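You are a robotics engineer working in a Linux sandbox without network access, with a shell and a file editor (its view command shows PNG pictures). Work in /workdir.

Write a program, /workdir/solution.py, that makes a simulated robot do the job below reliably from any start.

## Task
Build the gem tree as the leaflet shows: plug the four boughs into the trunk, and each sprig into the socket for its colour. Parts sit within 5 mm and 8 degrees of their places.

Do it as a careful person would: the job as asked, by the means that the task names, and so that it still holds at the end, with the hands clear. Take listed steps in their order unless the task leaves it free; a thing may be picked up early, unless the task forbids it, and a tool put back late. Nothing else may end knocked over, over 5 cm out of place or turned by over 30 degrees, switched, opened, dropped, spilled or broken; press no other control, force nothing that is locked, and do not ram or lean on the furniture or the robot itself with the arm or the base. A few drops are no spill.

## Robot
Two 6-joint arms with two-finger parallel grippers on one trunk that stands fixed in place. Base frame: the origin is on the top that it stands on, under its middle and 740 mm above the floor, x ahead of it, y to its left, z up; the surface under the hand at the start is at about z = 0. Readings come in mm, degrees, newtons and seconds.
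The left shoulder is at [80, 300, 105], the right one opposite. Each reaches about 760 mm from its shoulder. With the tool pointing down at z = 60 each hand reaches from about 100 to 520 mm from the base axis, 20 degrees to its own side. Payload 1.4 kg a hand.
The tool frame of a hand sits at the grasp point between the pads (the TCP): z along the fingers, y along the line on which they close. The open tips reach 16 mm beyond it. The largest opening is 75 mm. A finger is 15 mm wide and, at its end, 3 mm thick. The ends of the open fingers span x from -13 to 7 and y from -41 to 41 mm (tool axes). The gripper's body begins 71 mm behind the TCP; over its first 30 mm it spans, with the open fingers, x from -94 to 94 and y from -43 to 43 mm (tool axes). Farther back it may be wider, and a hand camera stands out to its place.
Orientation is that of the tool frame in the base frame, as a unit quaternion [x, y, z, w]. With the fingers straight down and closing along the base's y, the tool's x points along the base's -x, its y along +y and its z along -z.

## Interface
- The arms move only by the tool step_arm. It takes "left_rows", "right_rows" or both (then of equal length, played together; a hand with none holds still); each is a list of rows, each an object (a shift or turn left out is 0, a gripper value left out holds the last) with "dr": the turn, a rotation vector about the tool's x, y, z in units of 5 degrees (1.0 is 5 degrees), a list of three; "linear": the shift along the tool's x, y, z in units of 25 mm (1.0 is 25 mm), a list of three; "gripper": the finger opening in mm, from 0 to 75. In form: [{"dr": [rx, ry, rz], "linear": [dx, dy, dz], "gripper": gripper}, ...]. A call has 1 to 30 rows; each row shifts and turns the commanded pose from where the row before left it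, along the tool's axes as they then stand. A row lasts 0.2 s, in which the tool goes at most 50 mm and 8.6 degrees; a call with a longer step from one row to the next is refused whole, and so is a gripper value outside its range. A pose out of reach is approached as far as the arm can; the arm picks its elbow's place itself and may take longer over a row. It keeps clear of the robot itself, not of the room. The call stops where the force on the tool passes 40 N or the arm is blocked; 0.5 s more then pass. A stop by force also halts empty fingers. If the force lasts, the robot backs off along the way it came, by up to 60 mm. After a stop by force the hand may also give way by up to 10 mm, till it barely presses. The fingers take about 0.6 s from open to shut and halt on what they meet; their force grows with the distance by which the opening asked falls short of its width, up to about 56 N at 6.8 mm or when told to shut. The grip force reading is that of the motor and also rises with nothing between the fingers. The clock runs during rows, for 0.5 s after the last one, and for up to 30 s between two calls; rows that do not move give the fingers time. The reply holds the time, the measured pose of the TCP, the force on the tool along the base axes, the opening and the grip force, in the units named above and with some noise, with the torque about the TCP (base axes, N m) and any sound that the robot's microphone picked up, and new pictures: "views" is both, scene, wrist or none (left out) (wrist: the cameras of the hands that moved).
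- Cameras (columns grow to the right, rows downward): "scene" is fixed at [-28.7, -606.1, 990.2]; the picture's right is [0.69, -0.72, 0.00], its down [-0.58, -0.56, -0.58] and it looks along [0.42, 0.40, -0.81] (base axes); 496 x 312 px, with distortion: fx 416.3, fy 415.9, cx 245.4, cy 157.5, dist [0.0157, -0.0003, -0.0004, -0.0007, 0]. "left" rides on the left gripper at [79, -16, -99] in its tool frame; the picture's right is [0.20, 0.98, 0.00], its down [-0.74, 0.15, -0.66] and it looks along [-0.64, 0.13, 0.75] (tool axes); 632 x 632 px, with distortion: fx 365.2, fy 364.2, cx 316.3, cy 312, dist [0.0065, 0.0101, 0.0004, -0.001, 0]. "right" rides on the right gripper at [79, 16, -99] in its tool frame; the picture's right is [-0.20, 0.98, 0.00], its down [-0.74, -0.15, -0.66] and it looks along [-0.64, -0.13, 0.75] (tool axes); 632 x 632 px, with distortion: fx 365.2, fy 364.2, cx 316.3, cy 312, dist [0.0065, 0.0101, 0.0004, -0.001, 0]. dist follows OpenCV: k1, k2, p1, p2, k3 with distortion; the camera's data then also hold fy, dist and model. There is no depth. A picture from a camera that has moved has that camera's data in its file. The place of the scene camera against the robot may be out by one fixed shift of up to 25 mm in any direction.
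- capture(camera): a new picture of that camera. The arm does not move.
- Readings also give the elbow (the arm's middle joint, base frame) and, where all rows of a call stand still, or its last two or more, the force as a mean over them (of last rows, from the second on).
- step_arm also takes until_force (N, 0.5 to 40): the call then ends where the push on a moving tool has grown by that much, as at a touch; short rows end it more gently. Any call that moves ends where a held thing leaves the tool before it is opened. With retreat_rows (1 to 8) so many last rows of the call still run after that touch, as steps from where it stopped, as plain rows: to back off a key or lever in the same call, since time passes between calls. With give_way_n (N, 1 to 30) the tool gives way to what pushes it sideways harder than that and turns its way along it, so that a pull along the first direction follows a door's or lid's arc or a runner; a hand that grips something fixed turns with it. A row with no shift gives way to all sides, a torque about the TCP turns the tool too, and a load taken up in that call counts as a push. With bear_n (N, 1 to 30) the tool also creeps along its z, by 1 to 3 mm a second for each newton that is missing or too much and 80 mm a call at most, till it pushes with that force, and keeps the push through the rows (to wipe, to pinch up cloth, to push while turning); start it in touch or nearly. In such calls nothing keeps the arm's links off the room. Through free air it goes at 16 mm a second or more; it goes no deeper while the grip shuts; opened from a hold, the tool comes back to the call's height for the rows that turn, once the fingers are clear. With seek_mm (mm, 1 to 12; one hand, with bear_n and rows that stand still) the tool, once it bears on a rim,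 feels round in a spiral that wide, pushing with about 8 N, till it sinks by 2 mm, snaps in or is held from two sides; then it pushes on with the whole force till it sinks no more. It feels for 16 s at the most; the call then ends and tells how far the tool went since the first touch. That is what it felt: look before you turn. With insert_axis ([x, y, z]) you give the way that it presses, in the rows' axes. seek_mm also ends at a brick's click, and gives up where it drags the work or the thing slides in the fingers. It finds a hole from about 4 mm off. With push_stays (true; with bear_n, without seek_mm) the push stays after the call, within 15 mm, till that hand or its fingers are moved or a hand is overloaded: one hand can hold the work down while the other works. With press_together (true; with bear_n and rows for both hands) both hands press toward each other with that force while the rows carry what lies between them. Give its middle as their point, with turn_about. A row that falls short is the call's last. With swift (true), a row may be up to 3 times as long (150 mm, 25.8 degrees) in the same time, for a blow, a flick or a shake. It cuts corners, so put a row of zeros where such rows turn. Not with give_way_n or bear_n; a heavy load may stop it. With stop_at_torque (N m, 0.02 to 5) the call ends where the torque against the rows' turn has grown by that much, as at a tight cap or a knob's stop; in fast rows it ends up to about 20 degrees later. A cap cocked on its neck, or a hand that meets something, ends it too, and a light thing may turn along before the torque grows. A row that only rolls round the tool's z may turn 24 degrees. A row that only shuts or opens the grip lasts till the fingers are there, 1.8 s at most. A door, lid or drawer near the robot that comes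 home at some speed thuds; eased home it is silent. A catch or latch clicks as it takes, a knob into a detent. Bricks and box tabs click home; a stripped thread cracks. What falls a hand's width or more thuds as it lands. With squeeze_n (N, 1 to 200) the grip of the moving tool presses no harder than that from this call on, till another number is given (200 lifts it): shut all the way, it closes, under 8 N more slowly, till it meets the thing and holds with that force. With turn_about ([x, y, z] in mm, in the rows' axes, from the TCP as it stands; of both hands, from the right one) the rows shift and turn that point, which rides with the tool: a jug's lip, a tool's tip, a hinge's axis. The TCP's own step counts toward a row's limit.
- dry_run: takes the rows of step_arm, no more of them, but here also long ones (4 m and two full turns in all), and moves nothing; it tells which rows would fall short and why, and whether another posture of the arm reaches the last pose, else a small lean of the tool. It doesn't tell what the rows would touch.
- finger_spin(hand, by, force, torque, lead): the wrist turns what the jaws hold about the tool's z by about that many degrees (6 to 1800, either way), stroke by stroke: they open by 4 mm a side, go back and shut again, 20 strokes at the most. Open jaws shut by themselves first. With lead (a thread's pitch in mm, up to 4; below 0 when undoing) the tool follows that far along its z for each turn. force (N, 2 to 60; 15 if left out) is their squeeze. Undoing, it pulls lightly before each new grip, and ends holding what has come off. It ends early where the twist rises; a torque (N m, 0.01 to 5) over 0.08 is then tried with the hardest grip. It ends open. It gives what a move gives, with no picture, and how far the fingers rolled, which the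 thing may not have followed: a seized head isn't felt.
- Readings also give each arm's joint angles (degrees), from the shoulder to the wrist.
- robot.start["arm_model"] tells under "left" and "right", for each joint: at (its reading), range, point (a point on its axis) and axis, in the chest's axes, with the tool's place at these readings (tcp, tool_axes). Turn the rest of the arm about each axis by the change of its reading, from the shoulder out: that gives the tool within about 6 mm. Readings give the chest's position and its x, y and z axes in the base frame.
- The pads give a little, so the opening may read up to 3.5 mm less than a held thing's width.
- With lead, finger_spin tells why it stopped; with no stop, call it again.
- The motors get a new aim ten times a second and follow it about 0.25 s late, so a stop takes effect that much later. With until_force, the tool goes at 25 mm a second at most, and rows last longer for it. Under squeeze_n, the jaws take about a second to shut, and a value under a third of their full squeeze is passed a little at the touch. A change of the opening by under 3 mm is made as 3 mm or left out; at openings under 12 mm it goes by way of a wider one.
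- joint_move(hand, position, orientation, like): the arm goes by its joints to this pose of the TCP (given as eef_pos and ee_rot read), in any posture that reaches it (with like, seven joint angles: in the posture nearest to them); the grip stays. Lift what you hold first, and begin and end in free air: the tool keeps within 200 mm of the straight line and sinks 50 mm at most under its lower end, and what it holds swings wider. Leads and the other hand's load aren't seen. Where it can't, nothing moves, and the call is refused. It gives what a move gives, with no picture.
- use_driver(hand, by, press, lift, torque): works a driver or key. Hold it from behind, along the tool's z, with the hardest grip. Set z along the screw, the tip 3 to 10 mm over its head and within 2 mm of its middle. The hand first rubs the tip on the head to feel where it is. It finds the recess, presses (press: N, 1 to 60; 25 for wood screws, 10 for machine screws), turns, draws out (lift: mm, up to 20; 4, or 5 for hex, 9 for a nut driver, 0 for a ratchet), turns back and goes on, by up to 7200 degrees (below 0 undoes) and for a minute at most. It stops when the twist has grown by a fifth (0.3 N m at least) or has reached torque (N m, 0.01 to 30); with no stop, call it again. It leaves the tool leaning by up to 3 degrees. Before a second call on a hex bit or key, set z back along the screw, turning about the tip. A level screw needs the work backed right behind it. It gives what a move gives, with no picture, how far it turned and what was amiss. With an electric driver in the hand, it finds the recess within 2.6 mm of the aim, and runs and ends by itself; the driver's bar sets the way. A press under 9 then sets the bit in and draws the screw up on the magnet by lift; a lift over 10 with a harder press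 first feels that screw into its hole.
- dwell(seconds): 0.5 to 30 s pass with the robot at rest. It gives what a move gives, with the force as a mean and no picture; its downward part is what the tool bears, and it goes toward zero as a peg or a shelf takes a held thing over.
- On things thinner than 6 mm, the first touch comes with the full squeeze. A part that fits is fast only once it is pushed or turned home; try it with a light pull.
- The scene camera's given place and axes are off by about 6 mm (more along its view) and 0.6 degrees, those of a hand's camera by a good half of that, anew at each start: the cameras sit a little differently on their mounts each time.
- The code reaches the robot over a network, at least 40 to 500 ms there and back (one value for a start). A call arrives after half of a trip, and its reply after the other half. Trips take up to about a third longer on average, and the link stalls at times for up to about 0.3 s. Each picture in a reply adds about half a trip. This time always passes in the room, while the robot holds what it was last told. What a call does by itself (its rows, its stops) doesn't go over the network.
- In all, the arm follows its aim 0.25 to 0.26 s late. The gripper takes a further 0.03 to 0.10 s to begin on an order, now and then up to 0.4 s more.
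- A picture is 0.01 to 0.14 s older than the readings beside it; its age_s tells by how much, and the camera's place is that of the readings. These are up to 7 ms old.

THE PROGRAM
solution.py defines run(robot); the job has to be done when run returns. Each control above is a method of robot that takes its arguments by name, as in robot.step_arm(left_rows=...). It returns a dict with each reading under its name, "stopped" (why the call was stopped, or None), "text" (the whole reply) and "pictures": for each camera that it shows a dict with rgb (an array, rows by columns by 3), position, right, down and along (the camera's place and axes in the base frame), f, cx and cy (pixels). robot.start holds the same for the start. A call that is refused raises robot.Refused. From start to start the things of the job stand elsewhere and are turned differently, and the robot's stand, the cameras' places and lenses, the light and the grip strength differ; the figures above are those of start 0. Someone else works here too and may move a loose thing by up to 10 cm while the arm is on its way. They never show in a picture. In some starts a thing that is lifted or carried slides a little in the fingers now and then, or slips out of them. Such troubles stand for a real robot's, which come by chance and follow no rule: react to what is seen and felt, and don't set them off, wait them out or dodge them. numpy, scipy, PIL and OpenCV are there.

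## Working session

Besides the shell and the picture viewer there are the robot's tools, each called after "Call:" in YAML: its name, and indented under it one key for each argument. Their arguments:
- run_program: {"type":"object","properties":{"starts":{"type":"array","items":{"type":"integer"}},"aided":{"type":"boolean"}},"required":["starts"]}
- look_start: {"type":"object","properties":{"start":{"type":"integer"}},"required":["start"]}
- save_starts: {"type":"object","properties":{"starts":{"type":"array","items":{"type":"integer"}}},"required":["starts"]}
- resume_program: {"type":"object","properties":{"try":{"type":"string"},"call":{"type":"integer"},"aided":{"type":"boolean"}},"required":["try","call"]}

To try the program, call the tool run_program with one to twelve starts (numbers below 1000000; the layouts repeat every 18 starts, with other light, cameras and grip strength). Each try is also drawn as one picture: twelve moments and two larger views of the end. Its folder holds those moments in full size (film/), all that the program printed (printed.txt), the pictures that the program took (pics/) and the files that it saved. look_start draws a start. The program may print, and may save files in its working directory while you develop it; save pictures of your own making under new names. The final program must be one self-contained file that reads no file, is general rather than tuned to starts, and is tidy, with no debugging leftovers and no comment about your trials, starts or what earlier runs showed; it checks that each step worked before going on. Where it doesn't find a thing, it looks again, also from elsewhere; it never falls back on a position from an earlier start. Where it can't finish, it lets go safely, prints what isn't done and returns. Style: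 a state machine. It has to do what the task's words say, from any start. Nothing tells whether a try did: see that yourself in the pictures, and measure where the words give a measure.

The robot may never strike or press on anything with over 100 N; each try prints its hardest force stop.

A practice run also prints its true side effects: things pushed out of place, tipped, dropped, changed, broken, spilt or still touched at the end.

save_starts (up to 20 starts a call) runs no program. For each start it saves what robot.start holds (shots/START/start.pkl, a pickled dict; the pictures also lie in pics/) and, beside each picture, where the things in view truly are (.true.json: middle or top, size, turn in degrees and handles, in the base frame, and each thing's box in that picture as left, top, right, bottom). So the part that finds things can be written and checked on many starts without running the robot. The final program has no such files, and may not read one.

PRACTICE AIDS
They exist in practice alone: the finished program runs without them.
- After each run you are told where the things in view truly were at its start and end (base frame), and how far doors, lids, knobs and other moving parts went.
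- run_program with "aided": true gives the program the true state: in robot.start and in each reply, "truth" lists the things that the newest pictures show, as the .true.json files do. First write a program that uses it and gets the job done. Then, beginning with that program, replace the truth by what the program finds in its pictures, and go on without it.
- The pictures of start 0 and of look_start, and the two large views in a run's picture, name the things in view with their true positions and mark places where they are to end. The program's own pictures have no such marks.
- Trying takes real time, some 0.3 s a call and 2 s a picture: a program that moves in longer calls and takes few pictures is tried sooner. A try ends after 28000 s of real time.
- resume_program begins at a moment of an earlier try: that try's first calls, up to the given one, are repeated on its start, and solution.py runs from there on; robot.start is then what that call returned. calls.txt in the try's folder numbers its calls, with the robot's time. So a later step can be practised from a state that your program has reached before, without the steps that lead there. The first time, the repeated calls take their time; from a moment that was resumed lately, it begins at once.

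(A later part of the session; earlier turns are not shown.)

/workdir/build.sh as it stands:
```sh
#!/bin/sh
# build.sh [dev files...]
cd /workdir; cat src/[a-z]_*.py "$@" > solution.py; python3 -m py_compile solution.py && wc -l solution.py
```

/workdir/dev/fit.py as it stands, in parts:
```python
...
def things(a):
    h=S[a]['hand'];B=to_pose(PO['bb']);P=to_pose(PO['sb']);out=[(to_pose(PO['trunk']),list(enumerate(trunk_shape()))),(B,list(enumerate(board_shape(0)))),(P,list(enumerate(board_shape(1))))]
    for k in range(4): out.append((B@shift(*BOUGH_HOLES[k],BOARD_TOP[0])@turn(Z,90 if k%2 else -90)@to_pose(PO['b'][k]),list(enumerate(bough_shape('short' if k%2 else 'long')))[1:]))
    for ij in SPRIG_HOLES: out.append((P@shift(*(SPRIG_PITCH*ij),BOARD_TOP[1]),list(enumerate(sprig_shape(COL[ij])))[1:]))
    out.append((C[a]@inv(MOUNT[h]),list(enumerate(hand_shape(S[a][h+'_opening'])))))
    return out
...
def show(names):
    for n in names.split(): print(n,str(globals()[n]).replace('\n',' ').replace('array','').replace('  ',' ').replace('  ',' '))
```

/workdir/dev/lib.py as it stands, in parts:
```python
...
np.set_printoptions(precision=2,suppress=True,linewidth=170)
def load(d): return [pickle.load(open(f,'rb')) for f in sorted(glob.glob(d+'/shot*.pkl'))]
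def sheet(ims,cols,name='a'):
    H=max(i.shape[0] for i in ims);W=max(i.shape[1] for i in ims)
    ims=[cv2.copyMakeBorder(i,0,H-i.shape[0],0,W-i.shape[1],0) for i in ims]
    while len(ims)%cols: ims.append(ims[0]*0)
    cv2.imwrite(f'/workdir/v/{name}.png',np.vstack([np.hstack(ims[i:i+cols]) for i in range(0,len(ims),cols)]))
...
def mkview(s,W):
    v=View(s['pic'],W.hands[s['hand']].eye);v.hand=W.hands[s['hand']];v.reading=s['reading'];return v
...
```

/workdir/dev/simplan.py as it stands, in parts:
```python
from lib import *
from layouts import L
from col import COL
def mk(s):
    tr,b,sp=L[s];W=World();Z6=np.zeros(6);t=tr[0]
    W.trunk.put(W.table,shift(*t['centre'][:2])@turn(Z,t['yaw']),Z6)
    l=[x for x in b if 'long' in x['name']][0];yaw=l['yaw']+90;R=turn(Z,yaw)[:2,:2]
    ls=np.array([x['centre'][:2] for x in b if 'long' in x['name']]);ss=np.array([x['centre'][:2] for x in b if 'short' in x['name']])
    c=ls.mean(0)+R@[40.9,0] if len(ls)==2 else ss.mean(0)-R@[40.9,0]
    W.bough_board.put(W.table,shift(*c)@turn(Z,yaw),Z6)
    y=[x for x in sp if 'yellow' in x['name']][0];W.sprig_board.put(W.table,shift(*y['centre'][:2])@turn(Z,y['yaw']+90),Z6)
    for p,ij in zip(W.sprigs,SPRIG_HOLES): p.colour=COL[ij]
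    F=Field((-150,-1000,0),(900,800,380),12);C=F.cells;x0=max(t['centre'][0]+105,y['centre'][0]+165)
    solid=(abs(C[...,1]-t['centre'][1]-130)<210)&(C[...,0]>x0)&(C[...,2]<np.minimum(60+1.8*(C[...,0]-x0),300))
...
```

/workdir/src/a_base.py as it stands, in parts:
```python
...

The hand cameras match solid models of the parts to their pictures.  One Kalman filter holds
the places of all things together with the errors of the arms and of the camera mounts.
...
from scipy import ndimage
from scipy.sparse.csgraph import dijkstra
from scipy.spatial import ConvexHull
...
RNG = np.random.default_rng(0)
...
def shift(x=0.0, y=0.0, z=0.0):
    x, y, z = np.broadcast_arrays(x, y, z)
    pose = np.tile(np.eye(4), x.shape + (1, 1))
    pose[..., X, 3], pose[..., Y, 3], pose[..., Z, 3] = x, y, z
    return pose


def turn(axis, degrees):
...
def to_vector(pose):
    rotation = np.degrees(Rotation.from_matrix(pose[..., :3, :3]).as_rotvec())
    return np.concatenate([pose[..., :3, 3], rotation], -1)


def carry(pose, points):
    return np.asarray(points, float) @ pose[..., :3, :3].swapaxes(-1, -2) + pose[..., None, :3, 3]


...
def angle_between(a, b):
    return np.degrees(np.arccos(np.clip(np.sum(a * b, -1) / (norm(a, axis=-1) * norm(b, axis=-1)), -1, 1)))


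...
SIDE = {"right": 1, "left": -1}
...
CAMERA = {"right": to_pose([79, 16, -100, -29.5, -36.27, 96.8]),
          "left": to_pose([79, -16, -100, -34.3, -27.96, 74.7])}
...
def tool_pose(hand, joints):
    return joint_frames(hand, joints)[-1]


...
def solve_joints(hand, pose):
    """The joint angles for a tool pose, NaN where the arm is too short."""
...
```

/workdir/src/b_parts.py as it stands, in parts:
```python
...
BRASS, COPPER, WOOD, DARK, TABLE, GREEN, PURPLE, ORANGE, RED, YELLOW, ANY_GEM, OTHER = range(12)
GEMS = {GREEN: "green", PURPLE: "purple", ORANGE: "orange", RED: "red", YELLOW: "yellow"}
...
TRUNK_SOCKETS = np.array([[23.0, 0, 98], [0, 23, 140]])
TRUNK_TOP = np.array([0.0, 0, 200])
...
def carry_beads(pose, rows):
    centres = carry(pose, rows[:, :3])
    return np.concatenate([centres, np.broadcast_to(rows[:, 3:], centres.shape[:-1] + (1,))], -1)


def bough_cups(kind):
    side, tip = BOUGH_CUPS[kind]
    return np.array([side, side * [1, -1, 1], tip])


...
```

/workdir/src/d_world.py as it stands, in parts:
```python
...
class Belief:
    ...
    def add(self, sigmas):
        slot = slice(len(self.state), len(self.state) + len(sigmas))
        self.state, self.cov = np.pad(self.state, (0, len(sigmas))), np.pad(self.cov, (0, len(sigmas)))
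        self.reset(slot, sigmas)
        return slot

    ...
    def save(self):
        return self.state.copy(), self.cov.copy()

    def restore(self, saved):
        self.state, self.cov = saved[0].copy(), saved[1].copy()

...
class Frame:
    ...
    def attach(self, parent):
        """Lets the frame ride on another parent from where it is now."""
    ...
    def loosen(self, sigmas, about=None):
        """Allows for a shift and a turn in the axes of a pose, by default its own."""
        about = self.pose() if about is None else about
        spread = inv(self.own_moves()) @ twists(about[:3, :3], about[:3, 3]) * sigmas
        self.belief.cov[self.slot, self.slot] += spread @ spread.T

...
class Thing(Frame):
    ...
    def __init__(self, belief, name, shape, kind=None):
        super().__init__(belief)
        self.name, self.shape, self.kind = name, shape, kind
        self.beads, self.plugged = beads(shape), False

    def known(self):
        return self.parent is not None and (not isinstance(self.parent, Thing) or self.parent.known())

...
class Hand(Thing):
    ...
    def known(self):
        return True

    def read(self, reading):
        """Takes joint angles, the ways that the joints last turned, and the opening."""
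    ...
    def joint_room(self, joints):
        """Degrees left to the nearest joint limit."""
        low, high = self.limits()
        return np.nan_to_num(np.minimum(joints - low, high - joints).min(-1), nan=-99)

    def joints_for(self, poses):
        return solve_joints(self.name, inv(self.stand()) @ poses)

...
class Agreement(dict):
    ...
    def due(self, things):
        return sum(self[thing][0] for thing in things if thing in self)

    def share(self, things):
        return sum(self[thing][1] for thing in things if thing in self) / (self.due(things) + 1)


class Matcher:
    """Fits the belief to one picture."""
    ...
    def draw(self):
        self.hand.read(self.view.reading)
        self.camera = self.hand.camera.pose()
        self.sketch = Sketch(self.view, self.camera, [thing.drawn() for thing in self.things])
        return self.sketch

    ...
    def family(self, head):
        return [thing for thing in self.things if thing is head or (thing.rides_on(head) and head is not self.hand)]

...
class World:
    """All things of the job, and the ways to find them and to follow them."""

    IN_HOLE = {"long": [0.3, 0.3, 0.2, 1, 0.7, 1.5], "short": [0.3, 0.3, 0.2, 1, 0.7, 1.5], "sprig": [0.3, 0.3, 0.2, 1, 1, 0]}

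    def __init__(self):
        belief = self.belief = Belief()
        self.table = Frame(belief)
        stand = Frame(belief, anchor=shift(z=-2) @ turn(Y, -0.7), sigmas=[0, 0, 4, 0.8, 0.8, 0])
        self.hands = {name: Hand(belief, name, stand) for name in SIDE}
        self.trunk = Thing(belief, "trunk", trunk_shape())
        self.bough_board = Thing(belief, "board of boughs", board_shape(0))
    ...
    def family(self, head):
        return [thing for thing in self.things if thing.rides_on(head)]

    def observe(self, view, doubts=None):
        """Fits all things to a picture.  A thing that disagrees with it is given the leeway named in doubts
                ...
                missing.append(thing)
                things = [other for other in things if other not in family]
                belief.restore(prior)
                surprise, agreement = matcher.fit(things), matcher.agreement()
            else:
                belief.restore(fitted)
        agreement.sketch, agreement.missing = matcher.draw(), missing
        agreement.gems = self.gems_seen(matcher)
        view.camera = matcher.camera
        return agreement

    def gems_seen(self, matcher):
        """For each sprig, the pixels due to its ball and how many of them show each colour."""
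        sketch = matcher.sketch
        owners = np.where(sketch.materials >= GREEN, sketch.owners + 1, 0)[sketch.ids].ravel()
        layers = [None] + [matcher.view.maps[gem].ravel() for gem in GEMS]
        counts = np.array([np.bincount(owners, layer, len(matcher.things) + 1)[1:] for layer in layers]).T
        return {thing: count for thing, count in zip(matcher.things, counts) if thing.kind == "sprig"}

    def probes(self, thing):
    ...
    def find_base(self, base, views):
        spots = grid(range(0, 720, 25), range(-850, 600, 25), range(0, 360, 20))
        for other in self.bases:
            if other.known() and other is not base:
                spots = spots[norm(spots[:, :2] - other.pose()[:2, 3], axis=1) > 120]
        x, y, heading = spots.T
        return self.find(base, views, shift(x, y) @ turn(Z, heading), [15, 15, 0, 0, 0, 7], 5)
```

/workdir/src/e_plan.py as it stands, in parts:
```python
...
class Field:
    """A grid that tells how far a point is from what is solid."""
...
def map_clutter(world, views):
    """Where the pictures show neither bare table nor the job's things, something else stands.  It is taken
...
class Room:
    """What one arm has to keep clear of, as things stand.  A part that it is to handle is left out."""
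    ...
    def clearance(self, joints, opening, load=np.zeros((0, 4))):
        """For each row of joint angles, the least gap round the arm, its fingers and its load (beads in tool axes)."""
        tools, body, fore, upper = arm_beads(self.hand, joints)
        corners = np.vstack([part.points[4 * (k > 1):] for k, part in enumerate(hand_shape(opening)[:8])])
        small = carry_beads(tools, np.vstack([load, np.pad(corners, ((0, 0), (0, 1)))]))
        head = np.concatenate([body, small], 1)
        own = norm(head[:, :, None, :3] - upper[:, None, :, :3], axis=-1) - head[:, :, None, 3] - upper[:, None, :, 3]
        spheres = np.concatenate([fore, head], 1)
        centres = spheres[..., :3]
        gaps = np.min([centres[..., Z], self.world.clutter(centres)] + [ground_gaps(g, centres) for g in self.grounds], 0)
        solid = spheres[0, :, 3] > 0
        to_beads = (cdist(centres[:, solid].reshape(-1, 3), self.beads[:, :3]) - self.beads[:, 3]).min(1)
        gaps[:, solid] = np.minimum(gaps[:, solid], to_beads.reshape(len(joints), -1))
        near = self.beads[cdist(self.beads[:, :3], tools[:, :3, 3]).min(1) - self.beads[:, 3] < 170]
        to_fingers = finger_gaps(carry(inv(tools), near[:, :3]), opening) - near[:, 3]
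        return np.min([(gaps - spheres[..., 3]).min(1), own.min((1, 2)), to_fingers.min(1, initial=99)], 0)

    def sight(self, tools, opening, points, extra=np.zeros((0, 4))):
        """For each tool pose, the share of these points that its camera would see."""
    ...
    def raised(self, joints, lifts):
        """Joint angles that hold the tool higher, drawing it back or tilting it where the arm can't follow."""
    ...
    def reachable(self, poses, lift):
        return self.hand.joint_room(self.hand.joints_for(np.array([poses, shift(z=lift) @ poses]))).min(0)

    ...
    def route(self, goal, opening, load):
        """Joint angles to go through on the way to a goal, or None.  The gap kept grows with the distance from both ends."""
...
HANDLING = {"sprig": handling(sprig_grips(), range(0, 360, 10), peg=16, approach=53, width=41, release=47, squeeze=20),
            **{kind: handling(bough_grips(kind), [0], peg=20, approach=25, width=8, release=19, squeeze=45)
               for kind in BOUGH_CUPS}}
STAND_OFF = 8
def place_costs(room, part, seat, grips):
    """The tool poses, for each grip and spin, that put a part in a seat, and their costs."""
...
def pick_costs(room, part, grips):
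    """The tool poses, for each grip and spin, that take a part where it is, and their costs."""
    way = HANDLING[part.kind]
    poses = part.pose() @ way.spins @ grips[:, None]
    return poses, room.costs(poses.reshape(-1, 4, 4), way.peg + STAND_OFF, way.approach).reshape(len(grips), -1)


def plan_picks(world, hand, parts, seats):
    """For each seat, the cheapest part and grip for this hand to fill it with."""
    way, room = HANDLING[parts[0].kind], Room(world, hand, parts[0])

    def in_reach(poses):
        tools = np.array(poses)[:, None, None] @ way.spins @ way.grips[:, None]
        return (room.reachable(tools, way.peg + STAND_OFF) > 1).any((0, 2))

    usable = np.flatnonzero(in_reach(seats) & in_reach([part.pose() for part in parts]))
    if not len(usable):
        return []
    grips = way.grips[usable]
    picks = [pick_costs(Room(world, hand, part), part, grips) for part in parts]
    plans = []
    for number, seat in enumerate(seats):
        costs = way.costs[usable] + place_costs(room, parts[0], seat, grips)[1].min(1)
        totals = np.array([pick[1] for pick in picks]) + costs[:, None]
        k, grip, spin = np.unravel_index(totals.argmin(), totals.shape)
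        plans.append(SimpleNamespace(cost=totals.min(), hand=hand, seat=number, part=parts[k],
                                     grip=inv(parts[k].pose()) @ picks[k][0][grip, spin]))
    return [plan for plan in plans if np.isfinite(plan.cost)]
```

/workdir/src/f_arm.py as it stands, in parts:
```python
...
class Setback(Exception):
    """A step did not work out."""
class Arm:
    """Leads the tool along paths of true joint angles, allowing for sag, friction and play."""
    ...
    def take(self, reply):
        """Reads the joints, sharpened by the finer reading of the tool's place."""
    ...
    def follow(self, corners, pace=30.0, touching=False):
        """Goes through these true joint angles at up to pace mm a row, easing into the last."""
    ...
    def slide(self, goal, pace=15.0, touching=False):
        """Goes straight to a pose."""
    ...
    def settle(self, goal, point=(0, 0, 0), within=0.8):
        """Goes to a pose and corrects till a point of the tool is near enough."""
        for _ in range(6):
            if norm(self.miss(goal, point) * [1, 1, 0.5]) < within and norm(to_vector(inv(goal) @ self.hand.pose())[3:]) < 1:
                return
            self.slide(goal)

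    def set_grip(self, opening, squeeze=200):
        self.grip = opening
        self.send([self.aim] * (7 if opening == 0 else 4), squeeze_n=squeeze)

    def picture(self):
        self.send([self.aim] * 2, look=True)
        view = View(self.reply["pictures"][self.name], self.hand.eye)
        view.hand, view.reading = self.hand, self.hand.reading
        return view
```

```bash
cd /workdir; python3 - <<'E'
s=open('src/a_base.py').read()
s=s.replace("from scipy.sparse.csgraph","from scipy.optimize import linear_sum_assignment\nfrom scipy.sparse.csgraph")
open('src/a_base.py','w').write(s)
s=open('src/e_plan.py').read()
s=s.replace("own.min((1, 2)),","3 * own.min((1, 2)),")
a=s.index('def plan_picks')
s=s[:a]+'''def plan_picks(world, hand, parts, seats):
    """For each seat and part that this hand can bring together, the cheapest grip."""
    way, room = HANDLING[parts[0].kind], Room(world, hand, parts[0])

    def in_reach(poses):
        tools = np.array(poses)[:, None, None] @ way.spins @ way.grips[:, None]
        return (room.reachable(tools, way.peg + STAND_OFF) > 1).any((0, 2))

    usable = np.flatnonzero(in_reach([seat.pose() for seat in seats]) & in_reach([part.pose() for part in parts]))
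    if not len(usable):
        return
    grips = way.grips[usable]
    picks = [pick_costs(Room(world, hand, part), part, grips) for part in parts]
    for seat in seats:
        costs = way.costs[usable] + place_costs(room, parts[0], seat.pose(), grips)[1].min(1)
        for part, (poses, pick) in zip(parts, picks):
            totals = pick + costs[:, None]
            if np.isfinite(totals.min()):
                grip = inv(part.pose()) @ poses.reshape(-1, 4, 4)[totals.argmin()]
                yield SimpleNamespace(cost=totals.min(), hand=hand, seat=seat, part=part, grip=grip)


def plan_look(room, points, opening, load, distance, earlier):
    """The cost and joint angles of the best look at these points from about this far, unlike the earlier ones."""
    hand, middle = room.hand, points.mean(0)
    heading, pitch, far = RNG.uniform([0, 0, 0.8 * distance], [360, 60, 1.3 * distance], (900, 3)).T
    sighted = carry(CAMERA[hand.name], far[:, None] * [0, -0.34, 0.94])
    tools = shift(*middle) @ turn(Z, heading) @ turn(Y, 180 - pitch) @ shift(*-sighted.T)
    joints = hand.joints_for(tools)
    good = hand.joint_room(joints) > 5
    if not good.any():
        return np.inf, None
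    tools, joints = tools[good], joints[good]
    costs = 10 * (1 - room.sight(tools, opening, points)) + far[good] / distance + norm(joints - hand.joints(), axis=1) / 200
    for eye in earlier:
        costs += 4 * np.exp(-angle_between((tools @ CAMERA[hand.name])[:, :3, 3] - middle, eye - middle) / 30)
    costs[room.clearance(joints, opening, load) < 35] = np.inf
    return costs.min(), joints[costs.argmin()]
'''
open('src/e_plan.py','w').write(s)
s=open('src/d_world.py').read()
s=s.replace('''        self.name, self.shape, self.kind = name, shape, kind
''','''        self.name, self.shape, self.kind, self.sort = name, shape, kind, kind
''')
s=s.replace('''        view.camera = matcher.camera
        return agreement
''','''        view.camera = matcher.camera
        return agreement

    def learn_colours(self, gems):
        """Shares out the colours of the kit among the sprigs by all that was seen of them."""
        self.colour_votes += [gems.get(sprig, np.zeros(6))[1:] for sprig in self.sprigs]
        shares = self.colour_votes / (self.colour_votes.sum(1, keepdims=True) + 50)
        kit = np.repeat(list(GEMS), self.GEM_COUNTS)
        for sprig, k in zip(self.sprigs, linear_sum_assignment(-shares[:, kit - GREEN])[1]):
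            sprig.sort, sprig.name, sprig.shape[-1].material = kit[k], f"{GEMS[kit[k]]} sprig", kit[k]
''')
s=s.replace('''    IN_HOLE =''','''    GEM_COUNTS = (4, 2, 4, 2, 1)
    IN_HOLE =''')
open('src/d_world.py','w').write(s)
E
cat > src/g_job.py <<'E'


# ---------------------------------------------------------------- the job

class Seat:
    """A socket or cup, and the sort of part that the leaflet shows in it."""

    def __init__(self, holder, place, sort):
        self.holder, self.place, self.sort = holder, place, sort
        self.part, self.failures = None, 0

    def pose(self):
        return self.holder.pose() @ self.place

    def offset(self, part):
        return inv(self.pose()) @ part.pose()


def leaflet_steps(world):
    """The seats of each step of the leaflet, in its order."""
    steps = [[Seat(world.trunk, turn(Z, side) @ shift(*top) @ turn(Z, heading), kind) for side in (0, 180)]
             for kind, top, heading in zip(("long", "short"), TRUNK_SOCKETS, (0, 90))]
    for kind, beside, at_tip in (("long", GREEN, PURPLE), ("short", ORANGE, RED)):
        boughs, cups = [bough for bough in world.boughs if bough.kind == kind], shift(*bough_cups(kind).T)
        steps.append([Seat(bough, cup, beside) for bough in boughs for cup in cups[:2]])
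        steps.append([Seat(bough, cups[2], at_tip) for bough in boughs])
    return steps + [[Seat(world.trunk, shift(*TRUNK_TOP), YELLOW)]]


def tilt(pose):
    return angle_between(pose[:3, Z], np.eye(3)[Z])


def heading(pose):
    return np.degrees(np.arctan2(pose[Y, X] - pose[X, Y], pose[X, X] + pose[Y, Y]))


def difference(a, b):
    """How far two poses are apart, a degree counting as a millimetre."""
    return norm(to_vector(inv(a) @ b))


class Job:
    """The state machine.  Each state is a method that returns the next one."""

    SWEEPS = [{"right": (-35, 0, 35, 70), "left": (70, 35, 0)}, {"right": (90, 52, 18, -18, -60), "left": (18, 52, 90)}]
    SEAT_TRIES = 6
    SETBACKS = 40

    def __init__(self, robot):
        self.robot, self.world = robot, World()
        self.arms = {hand: Arm(robot, hand) for hand in self.world.hands.values()}
        self.steps = leaflet_steps(self.world)
        self.seats = sum(self.steps, [])
        self.arm = self.arms[self.world.hands["right"]]
        self.part = self.seat = self.grip = None
        self.parked, self.setbacks = set(), 0

    def run(self):
        state = self.survey
        while state:
            try:
                state = state()
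            except Setback as setback:
                print(f"{state.__name__}: {setback}")
                self.setbacks += 1
                state = self.recover if self.setbacks < self.SETBACKS else None
        self.report()

    def report(self):
        left = [GEMS.get(seat.sort, seat.sort) + (" sprig" if seat.sort in GEMS else " bough")
                for seat in self.seats if not seat.part]
        print("Not done: " + ", ".join(left) if left else "The gem tree is built.")

    # -------- moving and looking

    def holding(self):
        return self.part is not None and self.part.parent is self.arm.hand

    def load(self):
        if not self.holding():
            return np.zeros((0, 4))
        return carry_beads(inv(self.arm.hand.pose()) @ self.part.pose(), self.part.beads)

    def room(self):
        return Room(self.world, self.arm.hand)

    def travel(self, goal):
        arm = self.arm
        corners = self.room().route(goal, max(arm.opening, arm.grip), self.load())
        if corners is None:
            raise Setback(f"no free way for the {arm.name} arm")
        self.parked.discard(arm)
        arm.follow(corners)

    def lookout(self, pan, height):
        """Joint angles that hold the hand high and near its foot, with the camera looking outward."""
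        name = self.arm.name
        return solve_joints(name, shift(250, -300 * SIDE[name], height) @ turn(Y, 179 - height / 10)) + [pan, 0, 0, 0, 0, 0]

    def park(self):
        if self.arm not in self.parked:
            self.travel(self.lookout(-45, 320))
            self.parked.add(self.arm)

    def use(self, hand):
        """Gets the other arm out of the way."""
        for other in self.arms.values():
            if other.hand is not hand:
                self.arm = other
                self.park()
        self.arm = self.arms[hand]

    def look(self, doubts=None):
        view = self.arm.picture()
        seen = self.world.observe(view, doubts)
        seen.view = view
        for base in self.world.bases:
            if base in seen.missing:
                raise Setback(f"the {base.name} isn't where it was")
        self.world.learn_colours(seen.gems)
        return seen

    def look_at(self, points, distance, earlier, doubts=None):
        """Looks at some points with the hand that can do so best, and notes from where."""
        offers = []
        for hand, arm in self.arms.items():
            cost, joints = plan_look(Room(self.world, hand), points, arm.opening, np.zeros((0, 4)), distance, earlier)
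            offers.append((cost + (arm is not self.arm), hand, joints))
        cost, hand, joints = min(offers, key=lambda offer: offer[0])
        if np.isinf(cost):
            raise Setback("no place to look from")
        self.use(hand)
        self.travel(joints)
        earlier.append(hand.camera.pose()[:3, 3])
        return self.look(doubts)

    # -------- states

    def survey(self):
        """Raises the hands and pans their cameras over the table till the trunk and both boards are found."""
        world, views = self.world, []
        for self.arm in self.arms.values():
            start = self.arm.hand.pose()
            rising = [shift(z=lift) @ start @ turn(Y, -lean) for lift, lean in ((25, 0), (75, 11), (125, 24))]
            self.arm.follow([*self.arm.hand.joints_for(np.array(rising)), self.lookout(0, 250)])
        for sweep in self.SWEEPS:
            for self.arm in self.arms.values():
                for pan in sweep[self.arm.name]:
                    self.arm.follow([self.lookout(pan, 250)])
                    views.append(self.arm.picture())
                self.arm.follow([self.lookout(0, 250)])
            for base in 2 * world.bases:
                if not base.known():
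                    world.find_base(base, views)
            if all(base.known() for base in world.bases):
                break
        else:
            return None
        for view in views:
            world.learn_colours(world.observe(view).gems)
        world.clutter = map_clutter(world, views)
        for arm in self.arms.values():
            arm.take(arm.reply)
        return self.study_trunk

    def study_trunk(self):
        earlier = []
        for _ in range(2):
            self.look_at(np.array([seat.pose()[:3, 3] for seat in self.seats if seat.holder is self.world.trunk]), 210, earlier)
        return self.choose

    def choose(self):
        """Takes the first step that is open, shares out its parts, and begins with the hardest of them."""
        world, placed = self.world, [seat.part for seat in self.seats]
        for step in self.steps:
            seats = [seat for seat in step if not seat.part and seat.failures < self.SEAT_TRIES
                     and (seat.holder is world.trunk or seat.holder in placed)]
            parts = [part for part in world.things if part.sort == step[0].sort and part.known() and part not in placed]
            if seats and parts:
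                break
        else:
            return self.finish
        costs, plans = np.full((len(seats), len(parts)), 1e3), {}
        for hand in self.arms:
            for plan in plan_picks(world, hand, parts, seats):
                pair, cost = (seats.index(plan.seat), parts.index(plan.part)), plan.cost + 1.5 * (hand is not self.arm.hand)
                if cost < costs[pair]:
                    costs[pair], plans[pair] = cost, plan
        pairs = [pair for pair in zip(*linear_sum_assignment(costs)) if pair in plans]
        if not pairs:
            self.seat = seats[0]
            raise Setback(f"no way to plug in a {parts[0].name}")
        plan = plans[max(pairs, key=costs.__getitem__)]
        self.part, self.seat, self.grip, self.way = plan.part, plan.seat, plan.grip, HANDLING[plan.part.kind]
        self.use(plan.hand)
        return self.reach

    def reach(self):
        """Hovers over the part and makes sure of it."""
        arm, part, planned = self.arm, self.part, self.part.pose()
        arm.grip = self.way.approach
        self.travel(self.room().raised(arm.hand.joints_for(planned @ self.grip), 55))
        self.look()
        if difference(planned, part.pose()) > 15 or part.sort != self.seat.sort:
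            return self.choose
        return self.grasp

    def grasp(self):
        arm, part, way, hovered = self.arm, self.part, self.way, self.part.pose()
        arm.slide(shift(z=way.peg + STAND_OFF) @ hovered @ self.grip)
        arm.slide(shift(z=4) @ hovered @ self.grip, 8)
        self.look()
        if difference(hovered, part.pose()) > 8 or norm(arm.miss(part.pose() @ self.grip)) > 12:
            raise Setback(f"the fingers aren't at the {part.name}")
        arm.settle(part.pose() @ self.grip)
        arm.set_grip(0, way.squeeze)
        if abs(arm.opening - way.width) > 6:
            raise Setback(f"the fingers didn't take the {part.name}")
        part.attach(arm.hand)
        part.loosen([0.7, 0.7, 0.7, 1.5, 2, 1.5], arm.hand.pose())
        part.plugged = False
        arm.slide(shift(z=way.peg + STAND_OFF) @ arm.hand.pose(), 6, touching=True)
        return self.bring

    def watch_load(self):
        """Looks, allowing for the part having slid in the fingers."""
        self.part.loosen([0.3, 0.1, 0.3, 0.3, 0.6, 0.3], self.arm.hand.pose())
        seen = self.look({self.part: [3, 3, 3, 8, 8, 8]})
        if self.part in seen.missing or abs(self.arm.opening - self.way.width) > 6:
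            raise Setback(f"the {self.part.name} isn't in the fingers as it was")

    def hold(self):
        """The tool's pose in the frame of the part that it holds."""
        return inv(self.part.pose()) @ self.arm.hand.pose()

    def bring(self):
        """Carries the part high over its seat, looks, and comes down to a little above it."""
        way = self.way
        top = max(carry_beads(thing.pose(), thing.beads)[:, 2:].sum(1).max() for thing in self.world.family(self.world.trunk))
        for lift in (top + 15 - self.seat.pose()[Z, 3], 0):
            room = self.room()
            poses, costs = place_costs(room, self.part, self.seat.pose(), self.hold()[None])
            joints = self.arm.hand.joints_for(shift(z=way.peg + STAND_OFF) @ poses[0])
            costs = costs[0] + np.nan_to_num(norm(joints - self.arm.hand.joints(), axis=1)) / 150
            if np.isinf(costs.min()):
                raise Setback(f"the {self.part.name} can't be plugged in as it is held")
            self.travel(room.raised(joints[costs.argmin()], max(lift - STAND_OFF, 20)))
            before = inv(self.seat.pose()) @ self.part.pose()
            self.watch_load()
        return self.align if difference(before, self.seat.offset(self.part)) < 12 else self.bring

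    def goal(self, height):
        """The tool's pose that has the part this high over its seat."""
        spin = heading(self.seat.offset(self.part)) if self.part.kind == "sprig" else 0
        return self.seat.pose() @ shift(z=height) @ turn(Z, spin) @ self.hold()

    def align(self):
        """Brings the peg's tip just over the mouth, by sight."""
        arm, over = self.arm, self.way.peg + 3.5
        for attempt in range(6):
            tip = carry(inv(self.hold()), [(0, 0, -self.way.peg)])[0]
            arm.settle(self.goal(over), tip, 0.6)
            self.watch_load()
            miss, apart = arm.miss(self.goal(over), tip), difference(arm.hand.pose(), self.goal(over))
            if apart > 12:
                return self.bring
            if norm(miss[:2]) < 0.8 + 0.1 * attempt and apart < 3:
                return self.plug
        raise Setback(f"the {self.part.name} can't be lined up")

    def plug(self):
        arm, way = self.arm, self.way
        inside = self.goal(way.peg - 8)
        arm.slide(inside, 4, touching=True)
        if arm.miss(inside)[Z] < -4.5:
            self.watch_load()
            raise Setback(f"the {self.part.name} stands on the rim")
        for beyond in (3, 7, 11):
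            arm.slide(self.goal(-beyond), 5, touching=True)
            self.part.loosen([0.5, 0.5, 1.5, 1, 1, 1])
            self.watch_load()
            offset = self.seat.offset(self.part)
            if norm(offset[:2, 3]) > 3.5:
                break
            if offset[Z, 3] < 2:
                return self.release
        raise Setback(f"the {self.part.name} didn't go home")

    def release(self):
        arm, part, seat = self.arm, self.part, self.seat
        seated = arm.hand.pose()
        arm.set_grip(self.way.release)
        self.world.plug(part, seat.holder, seat.place)
        seat.part = part
        arm.slide(shift(z=self.way.peg + STAND_OFF) @ seated, 8, touching=True)
        arm.follow([self.room().raised(arm.hand.joints(), 25)])
        seen = self.look({part: [1, 1, 6, 4, 4, 4]})
        if part in seen.missing or seat.offset(part)[Z, 3] > 3.5:
            seat.part = None
            raise Setback(f"the {part.name} isn't seated")
        return self.choose

    def recover(self):
        arm = self.arm
        if self.seat:
            self.seat.failures += 1
        if self.holding() and self.seat.failures < self.SEAT_TRIES and abs(arm.opening - self.way.width) < 6:
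            height = self.seat.offset(self.part)[Z, 3]
            if height < self.way.peg + STAND_OFF:
                arm.slide(shift(z=self.way.peg + STAND_OFF - height) @ arm.hand.pose(), 6, touching=True)
            return self.bring
        return None

    def finish(self):
        for self.arm in self.arms.values():
            self.park()


def run(robot):
    Job(robot).run()
E
cat > dev/log.py <<'E'


import pickle,time
np.set_printoptions(precision=1,suppress=True,linewidth=200)
LOG=open('log.txt','w');T0=time.time();JOB=[]
def L(*a): print(*a,file=LOG,flush=True)
def _snap(W): return dict(belief=W.belief.save(),things=[(None if t.parent is None else 'table' if t.parent is W.table else t.parent.name if isinstance(t.parent,Hand) else W.things.index(t.parent),t.anchor,t.plugged,t.sort) for t in W.things],readings={n:h.reading for n,h in W.hands.items()},casts={n:list(h.eye.casts) for n,h in W.hands.items()})
_init=Job.__init__
def _i(self,robot): _init(self,robot);JOB.append(self)
Job.__init__=_i
_pic=Arm.picture
def _p(self):
    v=_pic(self);_p.n=v.n=getattr(_p,'n',0)+1;j=JOB[0];p=dict(self.reply['pictures'][self.name]);p['rgb']=cv2.imencode('.png',np.ascontiguousarray(p['rgb']))[1]
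    pickle.dump(dict(hand=self.name,pic=p,reading=self.hand.reading,t=self.reply['t'],snap=_snap(j.world),part=j.world.things.index(j.part) if j.part else None,truth=self.reply.get('truth')),open(f'shot{_p.n:03d}.pkl','wb'));return v
Arm.picture=_p
_obs=World.observe
def _o(self,view,doubts=None):
    j=JOB[0];st=[t.pose() if t.known() else None for t in self.things];a=_obs(self,view,doubts);p=j.part
    pickle.dump(dict(snap=_snap(self)),open(f'after{view.n:03d}.pkl','wb'))
    x=f'   pic {view.n} all {a.share(self.things):.2f}/{a.due(self.things):.0f}'+''.join(f' MISSING {t.name}' for t in a.missing)
    x+=''.join(f' MOVED {t.name} {difference(s,t.pose()):.0f}' for t,s in zip(self.things,st) if s is not None and t.known() and t in self.bases+[p] and difference(s,t.pose())>4)
    if p and p.known():
        x+=f' part {a.share([p]):.2f}/{a.due([p]):.0f}'
        if j.holding() or j.seat.part is p:
            o=j.seat.offset(p);x+=f' holder {a.share([j.seat.holder]):.2f}/{a.due([j.seat.holder]):.0f} tip {carry(o,[(0,0,-j.way.peg)])[0]} rot {to_vector(turn(Z,-heading(o)*(p.kind=="sprig"))@o)[3:]}'
            if j.holding(): x+=f' slid {to_vector(inv(j.grip)@j.hold())}'
        else: x+=f' off {to_vector(inv(p.pose()@j.grip)@j.arm.hand.pose())}'
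    L(x);return a
World.observe=_o
_sl=Arm.slide
def _s(self,goal,*a,**k):
    _sl(self,goal,*a,**k);L('     slide miss',self.miss(goal),'F',self.force)
Arm.slide=_s
_send=Arm.send;MOVES=[]
def _sd(self,aims,*a,**k):
    j0=self.joints.copy()
    try: _send(self,aims,*a,**k)
    finally:
        MOVES.append(dict(hand=self.name,aims=np.array(aims),before=j0,after=self.joints.copy(),lag=self.lag.copy(),force=self.force,state=STATE[0],t=self.reply['t']));pickle.dump(MOVES,open('moves.pkl','wb'))
Arm.send=_sd;STATE=['']
def _wrap(f):
    def g(self):
        STATE[0]=f.__name__
        L(f'{f.__name__} t={self.arm.reply["t"]:.0f} real={time.time()-T0:.0f} {self.arm.name} open {self.arm.opening}'+(f' {self.part.name} grip {self.grip[:3,3]} tilt {180-tilt(self.grip):.0f}' if f.__name__=='reach' else ''))
        if f.__name__=='choose': pickle.dump(self.world.clutter.distances.astype(np.float32),open('clutter.pkl','wb'))
        try: return f(self)
        except Setback as e: L('  SETBACK',e);raise
    g.__name__=f.__name__;return g
for _n in 'survey study_trunk choose reach grasp bring align plug release recover finish search_base search_part inspect put_down'.split():
    if hasattr(Job,_n): setattr(Job,_n,_wrap(getattr(Job,_n)))
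E
cat > dev/only4.py <<'E'
_ls=leaflet_steps
def leaflet_steps(w): return _ls(w)[:3]
Job.SETBACKS=4
E
python3 - <<'E'
s=open('/workdir/dev/lib.py').read()
s=s.replace("def load(d): return [pickle.load(open(f,'rb')) for f in sorted(glob.glob(d+'/shot*.pkl'))]",'''def load1(f):
    s=pickle.load(open(f,'rb'))
    if s['pic']['rgb'].ndim<3: s['pic']['rgb']=cv2.imdecode(s['pic']['rgb'],1)
    return s
def load(d): return [load1(f) for f in sorted(glob.glob(d+'/shot*.pkl'))]
def rundir(r): return glob.glob(f'/workdir/runs/{int(str(r).split(":")[0]):03d}_start'+(str(r).split(":")[1] if ':' in str(r) else '*'))[0]
def unsnap(sn):
    W=World();W.belief.restore(sn['belief'])
    for t,(p,a,pl,so) in zip(W.things,sn['things']):
        t.parent=None if p is None else W.table if p=='table' else W.hands[p] if isinstance(p,str) else W.things[p];t.anchor,t.plugged,t.sort=a,pl,so
        if so in GEMS: t.shape[-1].material=so
    for n,h in W.hands.items(): h.read(sn['readings'][n]);h.eye.casts=list(sn['casts'][n])
    return W
def moment(r,n,after=True):
    d=rundir(r);s=load1(f'{d}/shot{n:03d}.pkl');import os
    W=unsnap(pickle.load(open(f'{d}/after{n:03d}.pkl','rb'))['snap'] if after and os.path.exists(f'{d}/after{n:03d}.pkl') else s['snap'])
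    if os.path.exists(d+'/clutter.pkl'): W.clutter=Field((-150,-1000,0),(900,800,380),12);W.clutter.distances=pickle.load(open(d+'/clutter.pkl','rb'))
    return W,mkview(s,W),(W.things[s['part']] if s['part'] is not None else None),s''')
open('/workdir/dev/lib.py','w').write(s)
open('/workdir/dev/show.py','w').write('''from lib import *
r=sys.argv[1];ims=[];crop=None;size=500;after=True;raw=False
for a in sys.argv[2:]:
    if a=='z': crop=(200,130,260);continue
    if a=='f': crop=None;continue
    if a=='b': after=not after;continue
    if a=='raw': raw=not raw;continue
    if a[0]=='s': size=int(a[1:]);continue
    W,v,p,s=moment(r,int(a),after);sk=Matcher(v,W.things).draw()
    if raw: sk.pixels=sk.pixels[:0]
    ims.append(draw(sk,crop,size,a,4))
sheet(ims,min(len(ims),1600//size))
''')
E
./build.sh dev/log.py dev/only4.py; cd dev; cat > t.py <<'E'
from lib import *
for h in (250,320): print(solve_joints('right',shift(250,-300,h)@turn(Y,179-h/10)))
E
python3 t.py
```

```text
1671 solution.py
[  0.   -23.79  94.19  83.6   90.     0.  ]
[  0.   -19.48  73.81  92.67  90.     0.  ]
```

```bash
cd /workdir; python3 - <<'E'
s=open('src/g_job.py').read()
a=s.index('    def lookout');b=s.index('    def park')
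s=s[:a]+s[b:]
s=s.replace("self.lookout(-45, 320)","self.PARKED").replace("self.lookout(0, 250)","self.LOOKOUT").replace("self.lookout(pan, 250)","self.LOOKOUT + [pan, 0, 0, 0, 0, 0]")
s=s.replace("    SEAT_TRIES =","    LOOKOUT = np.array([0.0, -27, 99, 80, 90, 0])\n    PARKED = np.array([-45.0, -38, 92, 79, 90, 0])\n    SEAT_TRIES =")
open('src/g_job.py','w').write(s)
E
./build.sh dev/log.py dev/only4.py; wc -l src/*; cd dev; cat > t.py <<'E'
from lib import *
for q in (Job.LOOKOUT,Job.PARKED*[0,1,1,1,1,1]): print(tool_pose('right',q)[:3,3],(tool_pose('right',q)@CAMERA['right'])[:3,3])
print(solve_joints('right',np.array([shift(z=l)@shift(396,-300,124)@turn(Y,180)@turn(Y,-t) for l,t in((25,0),(75,11),(125,24))])))
E
python3 t.py
```

```text
1668 solution.py
  139 src/a_base.py
  143 src/b_parts.py
  161 src/c_see.py
  439 src/d_world.py
  295 src/e_plan.py
  120 src/f_arm.py
  318 src/g_job.py
 1615 total
[ 248.58 -300.    240.17] [ 131.88 -284.    291.38]
[ 226.14 -300.    309.52] [  99.13 -284.    319.94]
[[ 0.   25.06 68.38 86.55 90.    0.  ]
 [ 0.   16.74 67.22 85.04 90.    0.  ]
 [ 0.    7.96 67.4  80.64 90.    0.  ]]
```

```bash
cd /workdir; sed -i 's/((25, 0), (75, 11), (125, 24))/((25, 3), (75, 15), (120, 26))/' src/g_job.py; ./build.sh dev/log.py dev/only4.py
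```

```text
1668 solution.py
```

Call:
run_program:
  starts: [0]

```text
start 0: the program ran to its end; ended at 122 s after 48 calls; force stops 0; side effects: gem bough block tipped; gem long0 is still touched; picture: runs/008_start0/film.png
truly, at the start (base frame, mm): copper trunk on its stone middle [401.0, -200.0, 100.0], turned -106.0 degrees; long copper bough middle [362.0, -435.0, 36.0], turned -97.0 degrees; long copper bough middle [525.0, -455.0, 36.0], turned -97.0 degrees; short copper bough middle [443.0, -447.0, 37.0], turned 83.0 degrees; short copper bough middle [606.0, -467.0, 37.0], turned 83.0 degrees; yellow citrine sprig middle [246.0, 62.0, 36.0], turned -102.0 degrees; purple amethyst sprig middle [126.0, 87.0, 36.0], turned -102.0 degrees; green aventurine sprig middle [305.0, 50.0, 36.0], turned -102.0 degrees; green aventurine sprig middle [174.0, 16.0, 36.0], turned -102.0 degrees; purple amethyst sprig middle [377.0, 96.0, 36.0], turned -102.0 degrees; green aventurine sprig middle [198.0, 134.0, 36.0], turned -102.0 degrees; green aventurine sprig middle [233.0, 4.0, 36.0], turned -102.0 degrees; red garnet sprig middle [365.0, 37.0, 36.0], turned -102.0 degrees; orange carnelian sprig middle [114.0, 29.0, 36.0], turned -102.0 degrees; orange carnelian sprig middle [318.0, 109.0, 36.0], turned -102.0 degrees; red garnet sprig middle [186.0, 75.0, 36.0], turned -102.0 degrees
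truly, at the end (base frame, mm): copper trunk on its stone middle [401.0, -200.0, 100.0], turned -106.0 degrees; long copper bough middle [509.0, -86.0, 275.0], turned 55.0 degrees; long copper bough middle [463.0, -60.0, 111.0], turned 54.0 degrees; short copper bough middle [493.0, -71.0, 188.0], turned -133.0 degrees; short copper bough middle [440.0, -41.0, 36.0], turned -133.0 degrees; yellow citrine sprig middle [246.0, 62.0, 36.0], turned -102.0 degrees; purple amethyst sprig middle [126.0, 87.0, 36.0], turned -102.0 degrees; green aventurine sprig middle [174.0, 16.0, 36.0], turned -102.0 degrees; purple amethyst sprig middle [377.0, 96.0, 36.0], turned -102.0 degrees; green aventurine sprig middle [198.0, 134.0, 36.0], turned -102.0 degrees; green aventurine sprig middle [233.0, 4.0, 36.0], turned -102.0 degrees; red garnet sprig middle [365.0, 38.0, 36.0], turned -102.0 degrees; orange carnelian sprig middle [114.0, 29.0, 36.0], turned -102.0 degrees; orange carnelian sprig middle [318.0, 109.0, 36.0], turned -102.0 degrees; red garnet sprig middle [186.0, 75.0, 36.0], turned -102.0 degrees; orange carnelian sprig middle [258.0, 121.0, 36.0], turned -102.0 degrees
bring: the long bough isn't in the fingers as it was
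bring: the long bough isn't in the fingers as it was
bring: the long bough isn't in the fingers as it was
bring: the long bough isn't in the fingers as it was
Not done: long bough, long bough, short bough, short bough, green sprig, green sprig, green sprig, green sprig
```

```bash
cd /workdir; cat runs/008_start0/log.txt; cd dev; python3 show.py 8 8 9 10 11 12 13
```

```text
survey t=0 real=0 right open 74.9
   pic 1 all 0.90/324
   pic 2 all 0.92/500
   pic 3 all 0.81/241
   pic 4 all 0.85/159
   pic 5 all 0.92/202
   pic 6 all 0.93/186
   pic 7 all 0.88/16
study_trunk t=40 real=36 left open 74.9
   pic 8 all 0.96/430
   pic 9 all 0.85/318
choose t=79 real=53 right open 74.9
reach t=79 real=54 right open 74.9 long bough grip [12.1  1.2 25.7] tilt 15
   pic 10 all 0.95/530 part 0.95/164 off [ -5.7  -0.2 -50.7  -2.9   0.   -0.1]
grasp t=89 real=59 right open 25.2
     slide miss [-1.5  0.4 -2.2] F [0.  1.1 0.5]
     slide miss [-0.2  0.6  0.4] F [ 0.6 -0.3  0.4]
   pic 11 all 0.94/354 part 0.93/121 off [-0.8 -0.9 -3.7  0.1 -0.2  0.2]
     slide miss [ 0.1  1.  -1.3] F [0.8 0.  0.5]
     slide miss [0.7 0.7 1.3] F [ 0.9 -0.1  0.6]
     slide miss [1.5 0.6 0.5] F [-0.9  1.  -0.4]
     slide miss [-1.8  0.7  0. ] F [-1.  -0.1 -1. ]
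     slide miss [-1.   0.9 -0.1] F [0.6 0.1 0.5]
     slide miss [ 0.1 -0.   0.7] F [3.1 0.7 1.3]
     slide miss [-0.8  4.1  8.4] F [-1.5  0.5 -4.8]
bring t=103 real=69 right open 8.6
   pic 12 all 0.12/91 MISSING long bough part 0.02/82 holder 0.00/0 tip [ 55.1 -84.8 128.1] rot [-14.7 -10.6  -2.5] slid [ 3.5  1.5 -1.8 -0.4  0.7  0.4]
  SETBACK the long bough isn't in the fingers as it was
recover t=113 real=84 right open 9.9
bring t=113 real=84 right open 9.9
   pic 13 all 0.18/99 MISSING long bough part 0.04/81 holder 0.00/0 tip [ 67.8 -77.1 130.6] rot [-14.  -12.5  -0. ] slid [ 3.5  1.7 -1.5 -0.4  0.7  0.4]
  SETBACK the long bough isn't in the fingers as it was
recover t=116 real=89 right open 9.9
bring t=116 real=89 right open 9.9
   pic 14 all 0.17/103 MISSING long bough part 0.02/84 holder 0.00/0 tip [ 76.5 -68.8 143.3] rot [-14.2 -14.7   1.4] slid [ 3.6  1.6 -1.4 -0.4  0.7  0.4]
  SETBACK the long bough isn't in the fingers as it was
recover t=119 real=98 right open 9.9
bring t=119 real=98 right open 9.9
   pic 15 all 0.18/101 MISSING long bough part 0.02/82 holder 0.00/0 tip [ 76.  -68.3 143.5] rot [-14.8 -15.2   1.4] slid [ 3.4  1.6 -1.5 -0.4  0.7  0.4]
  SETBACK the long bough isn't in the fingers as it was
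```

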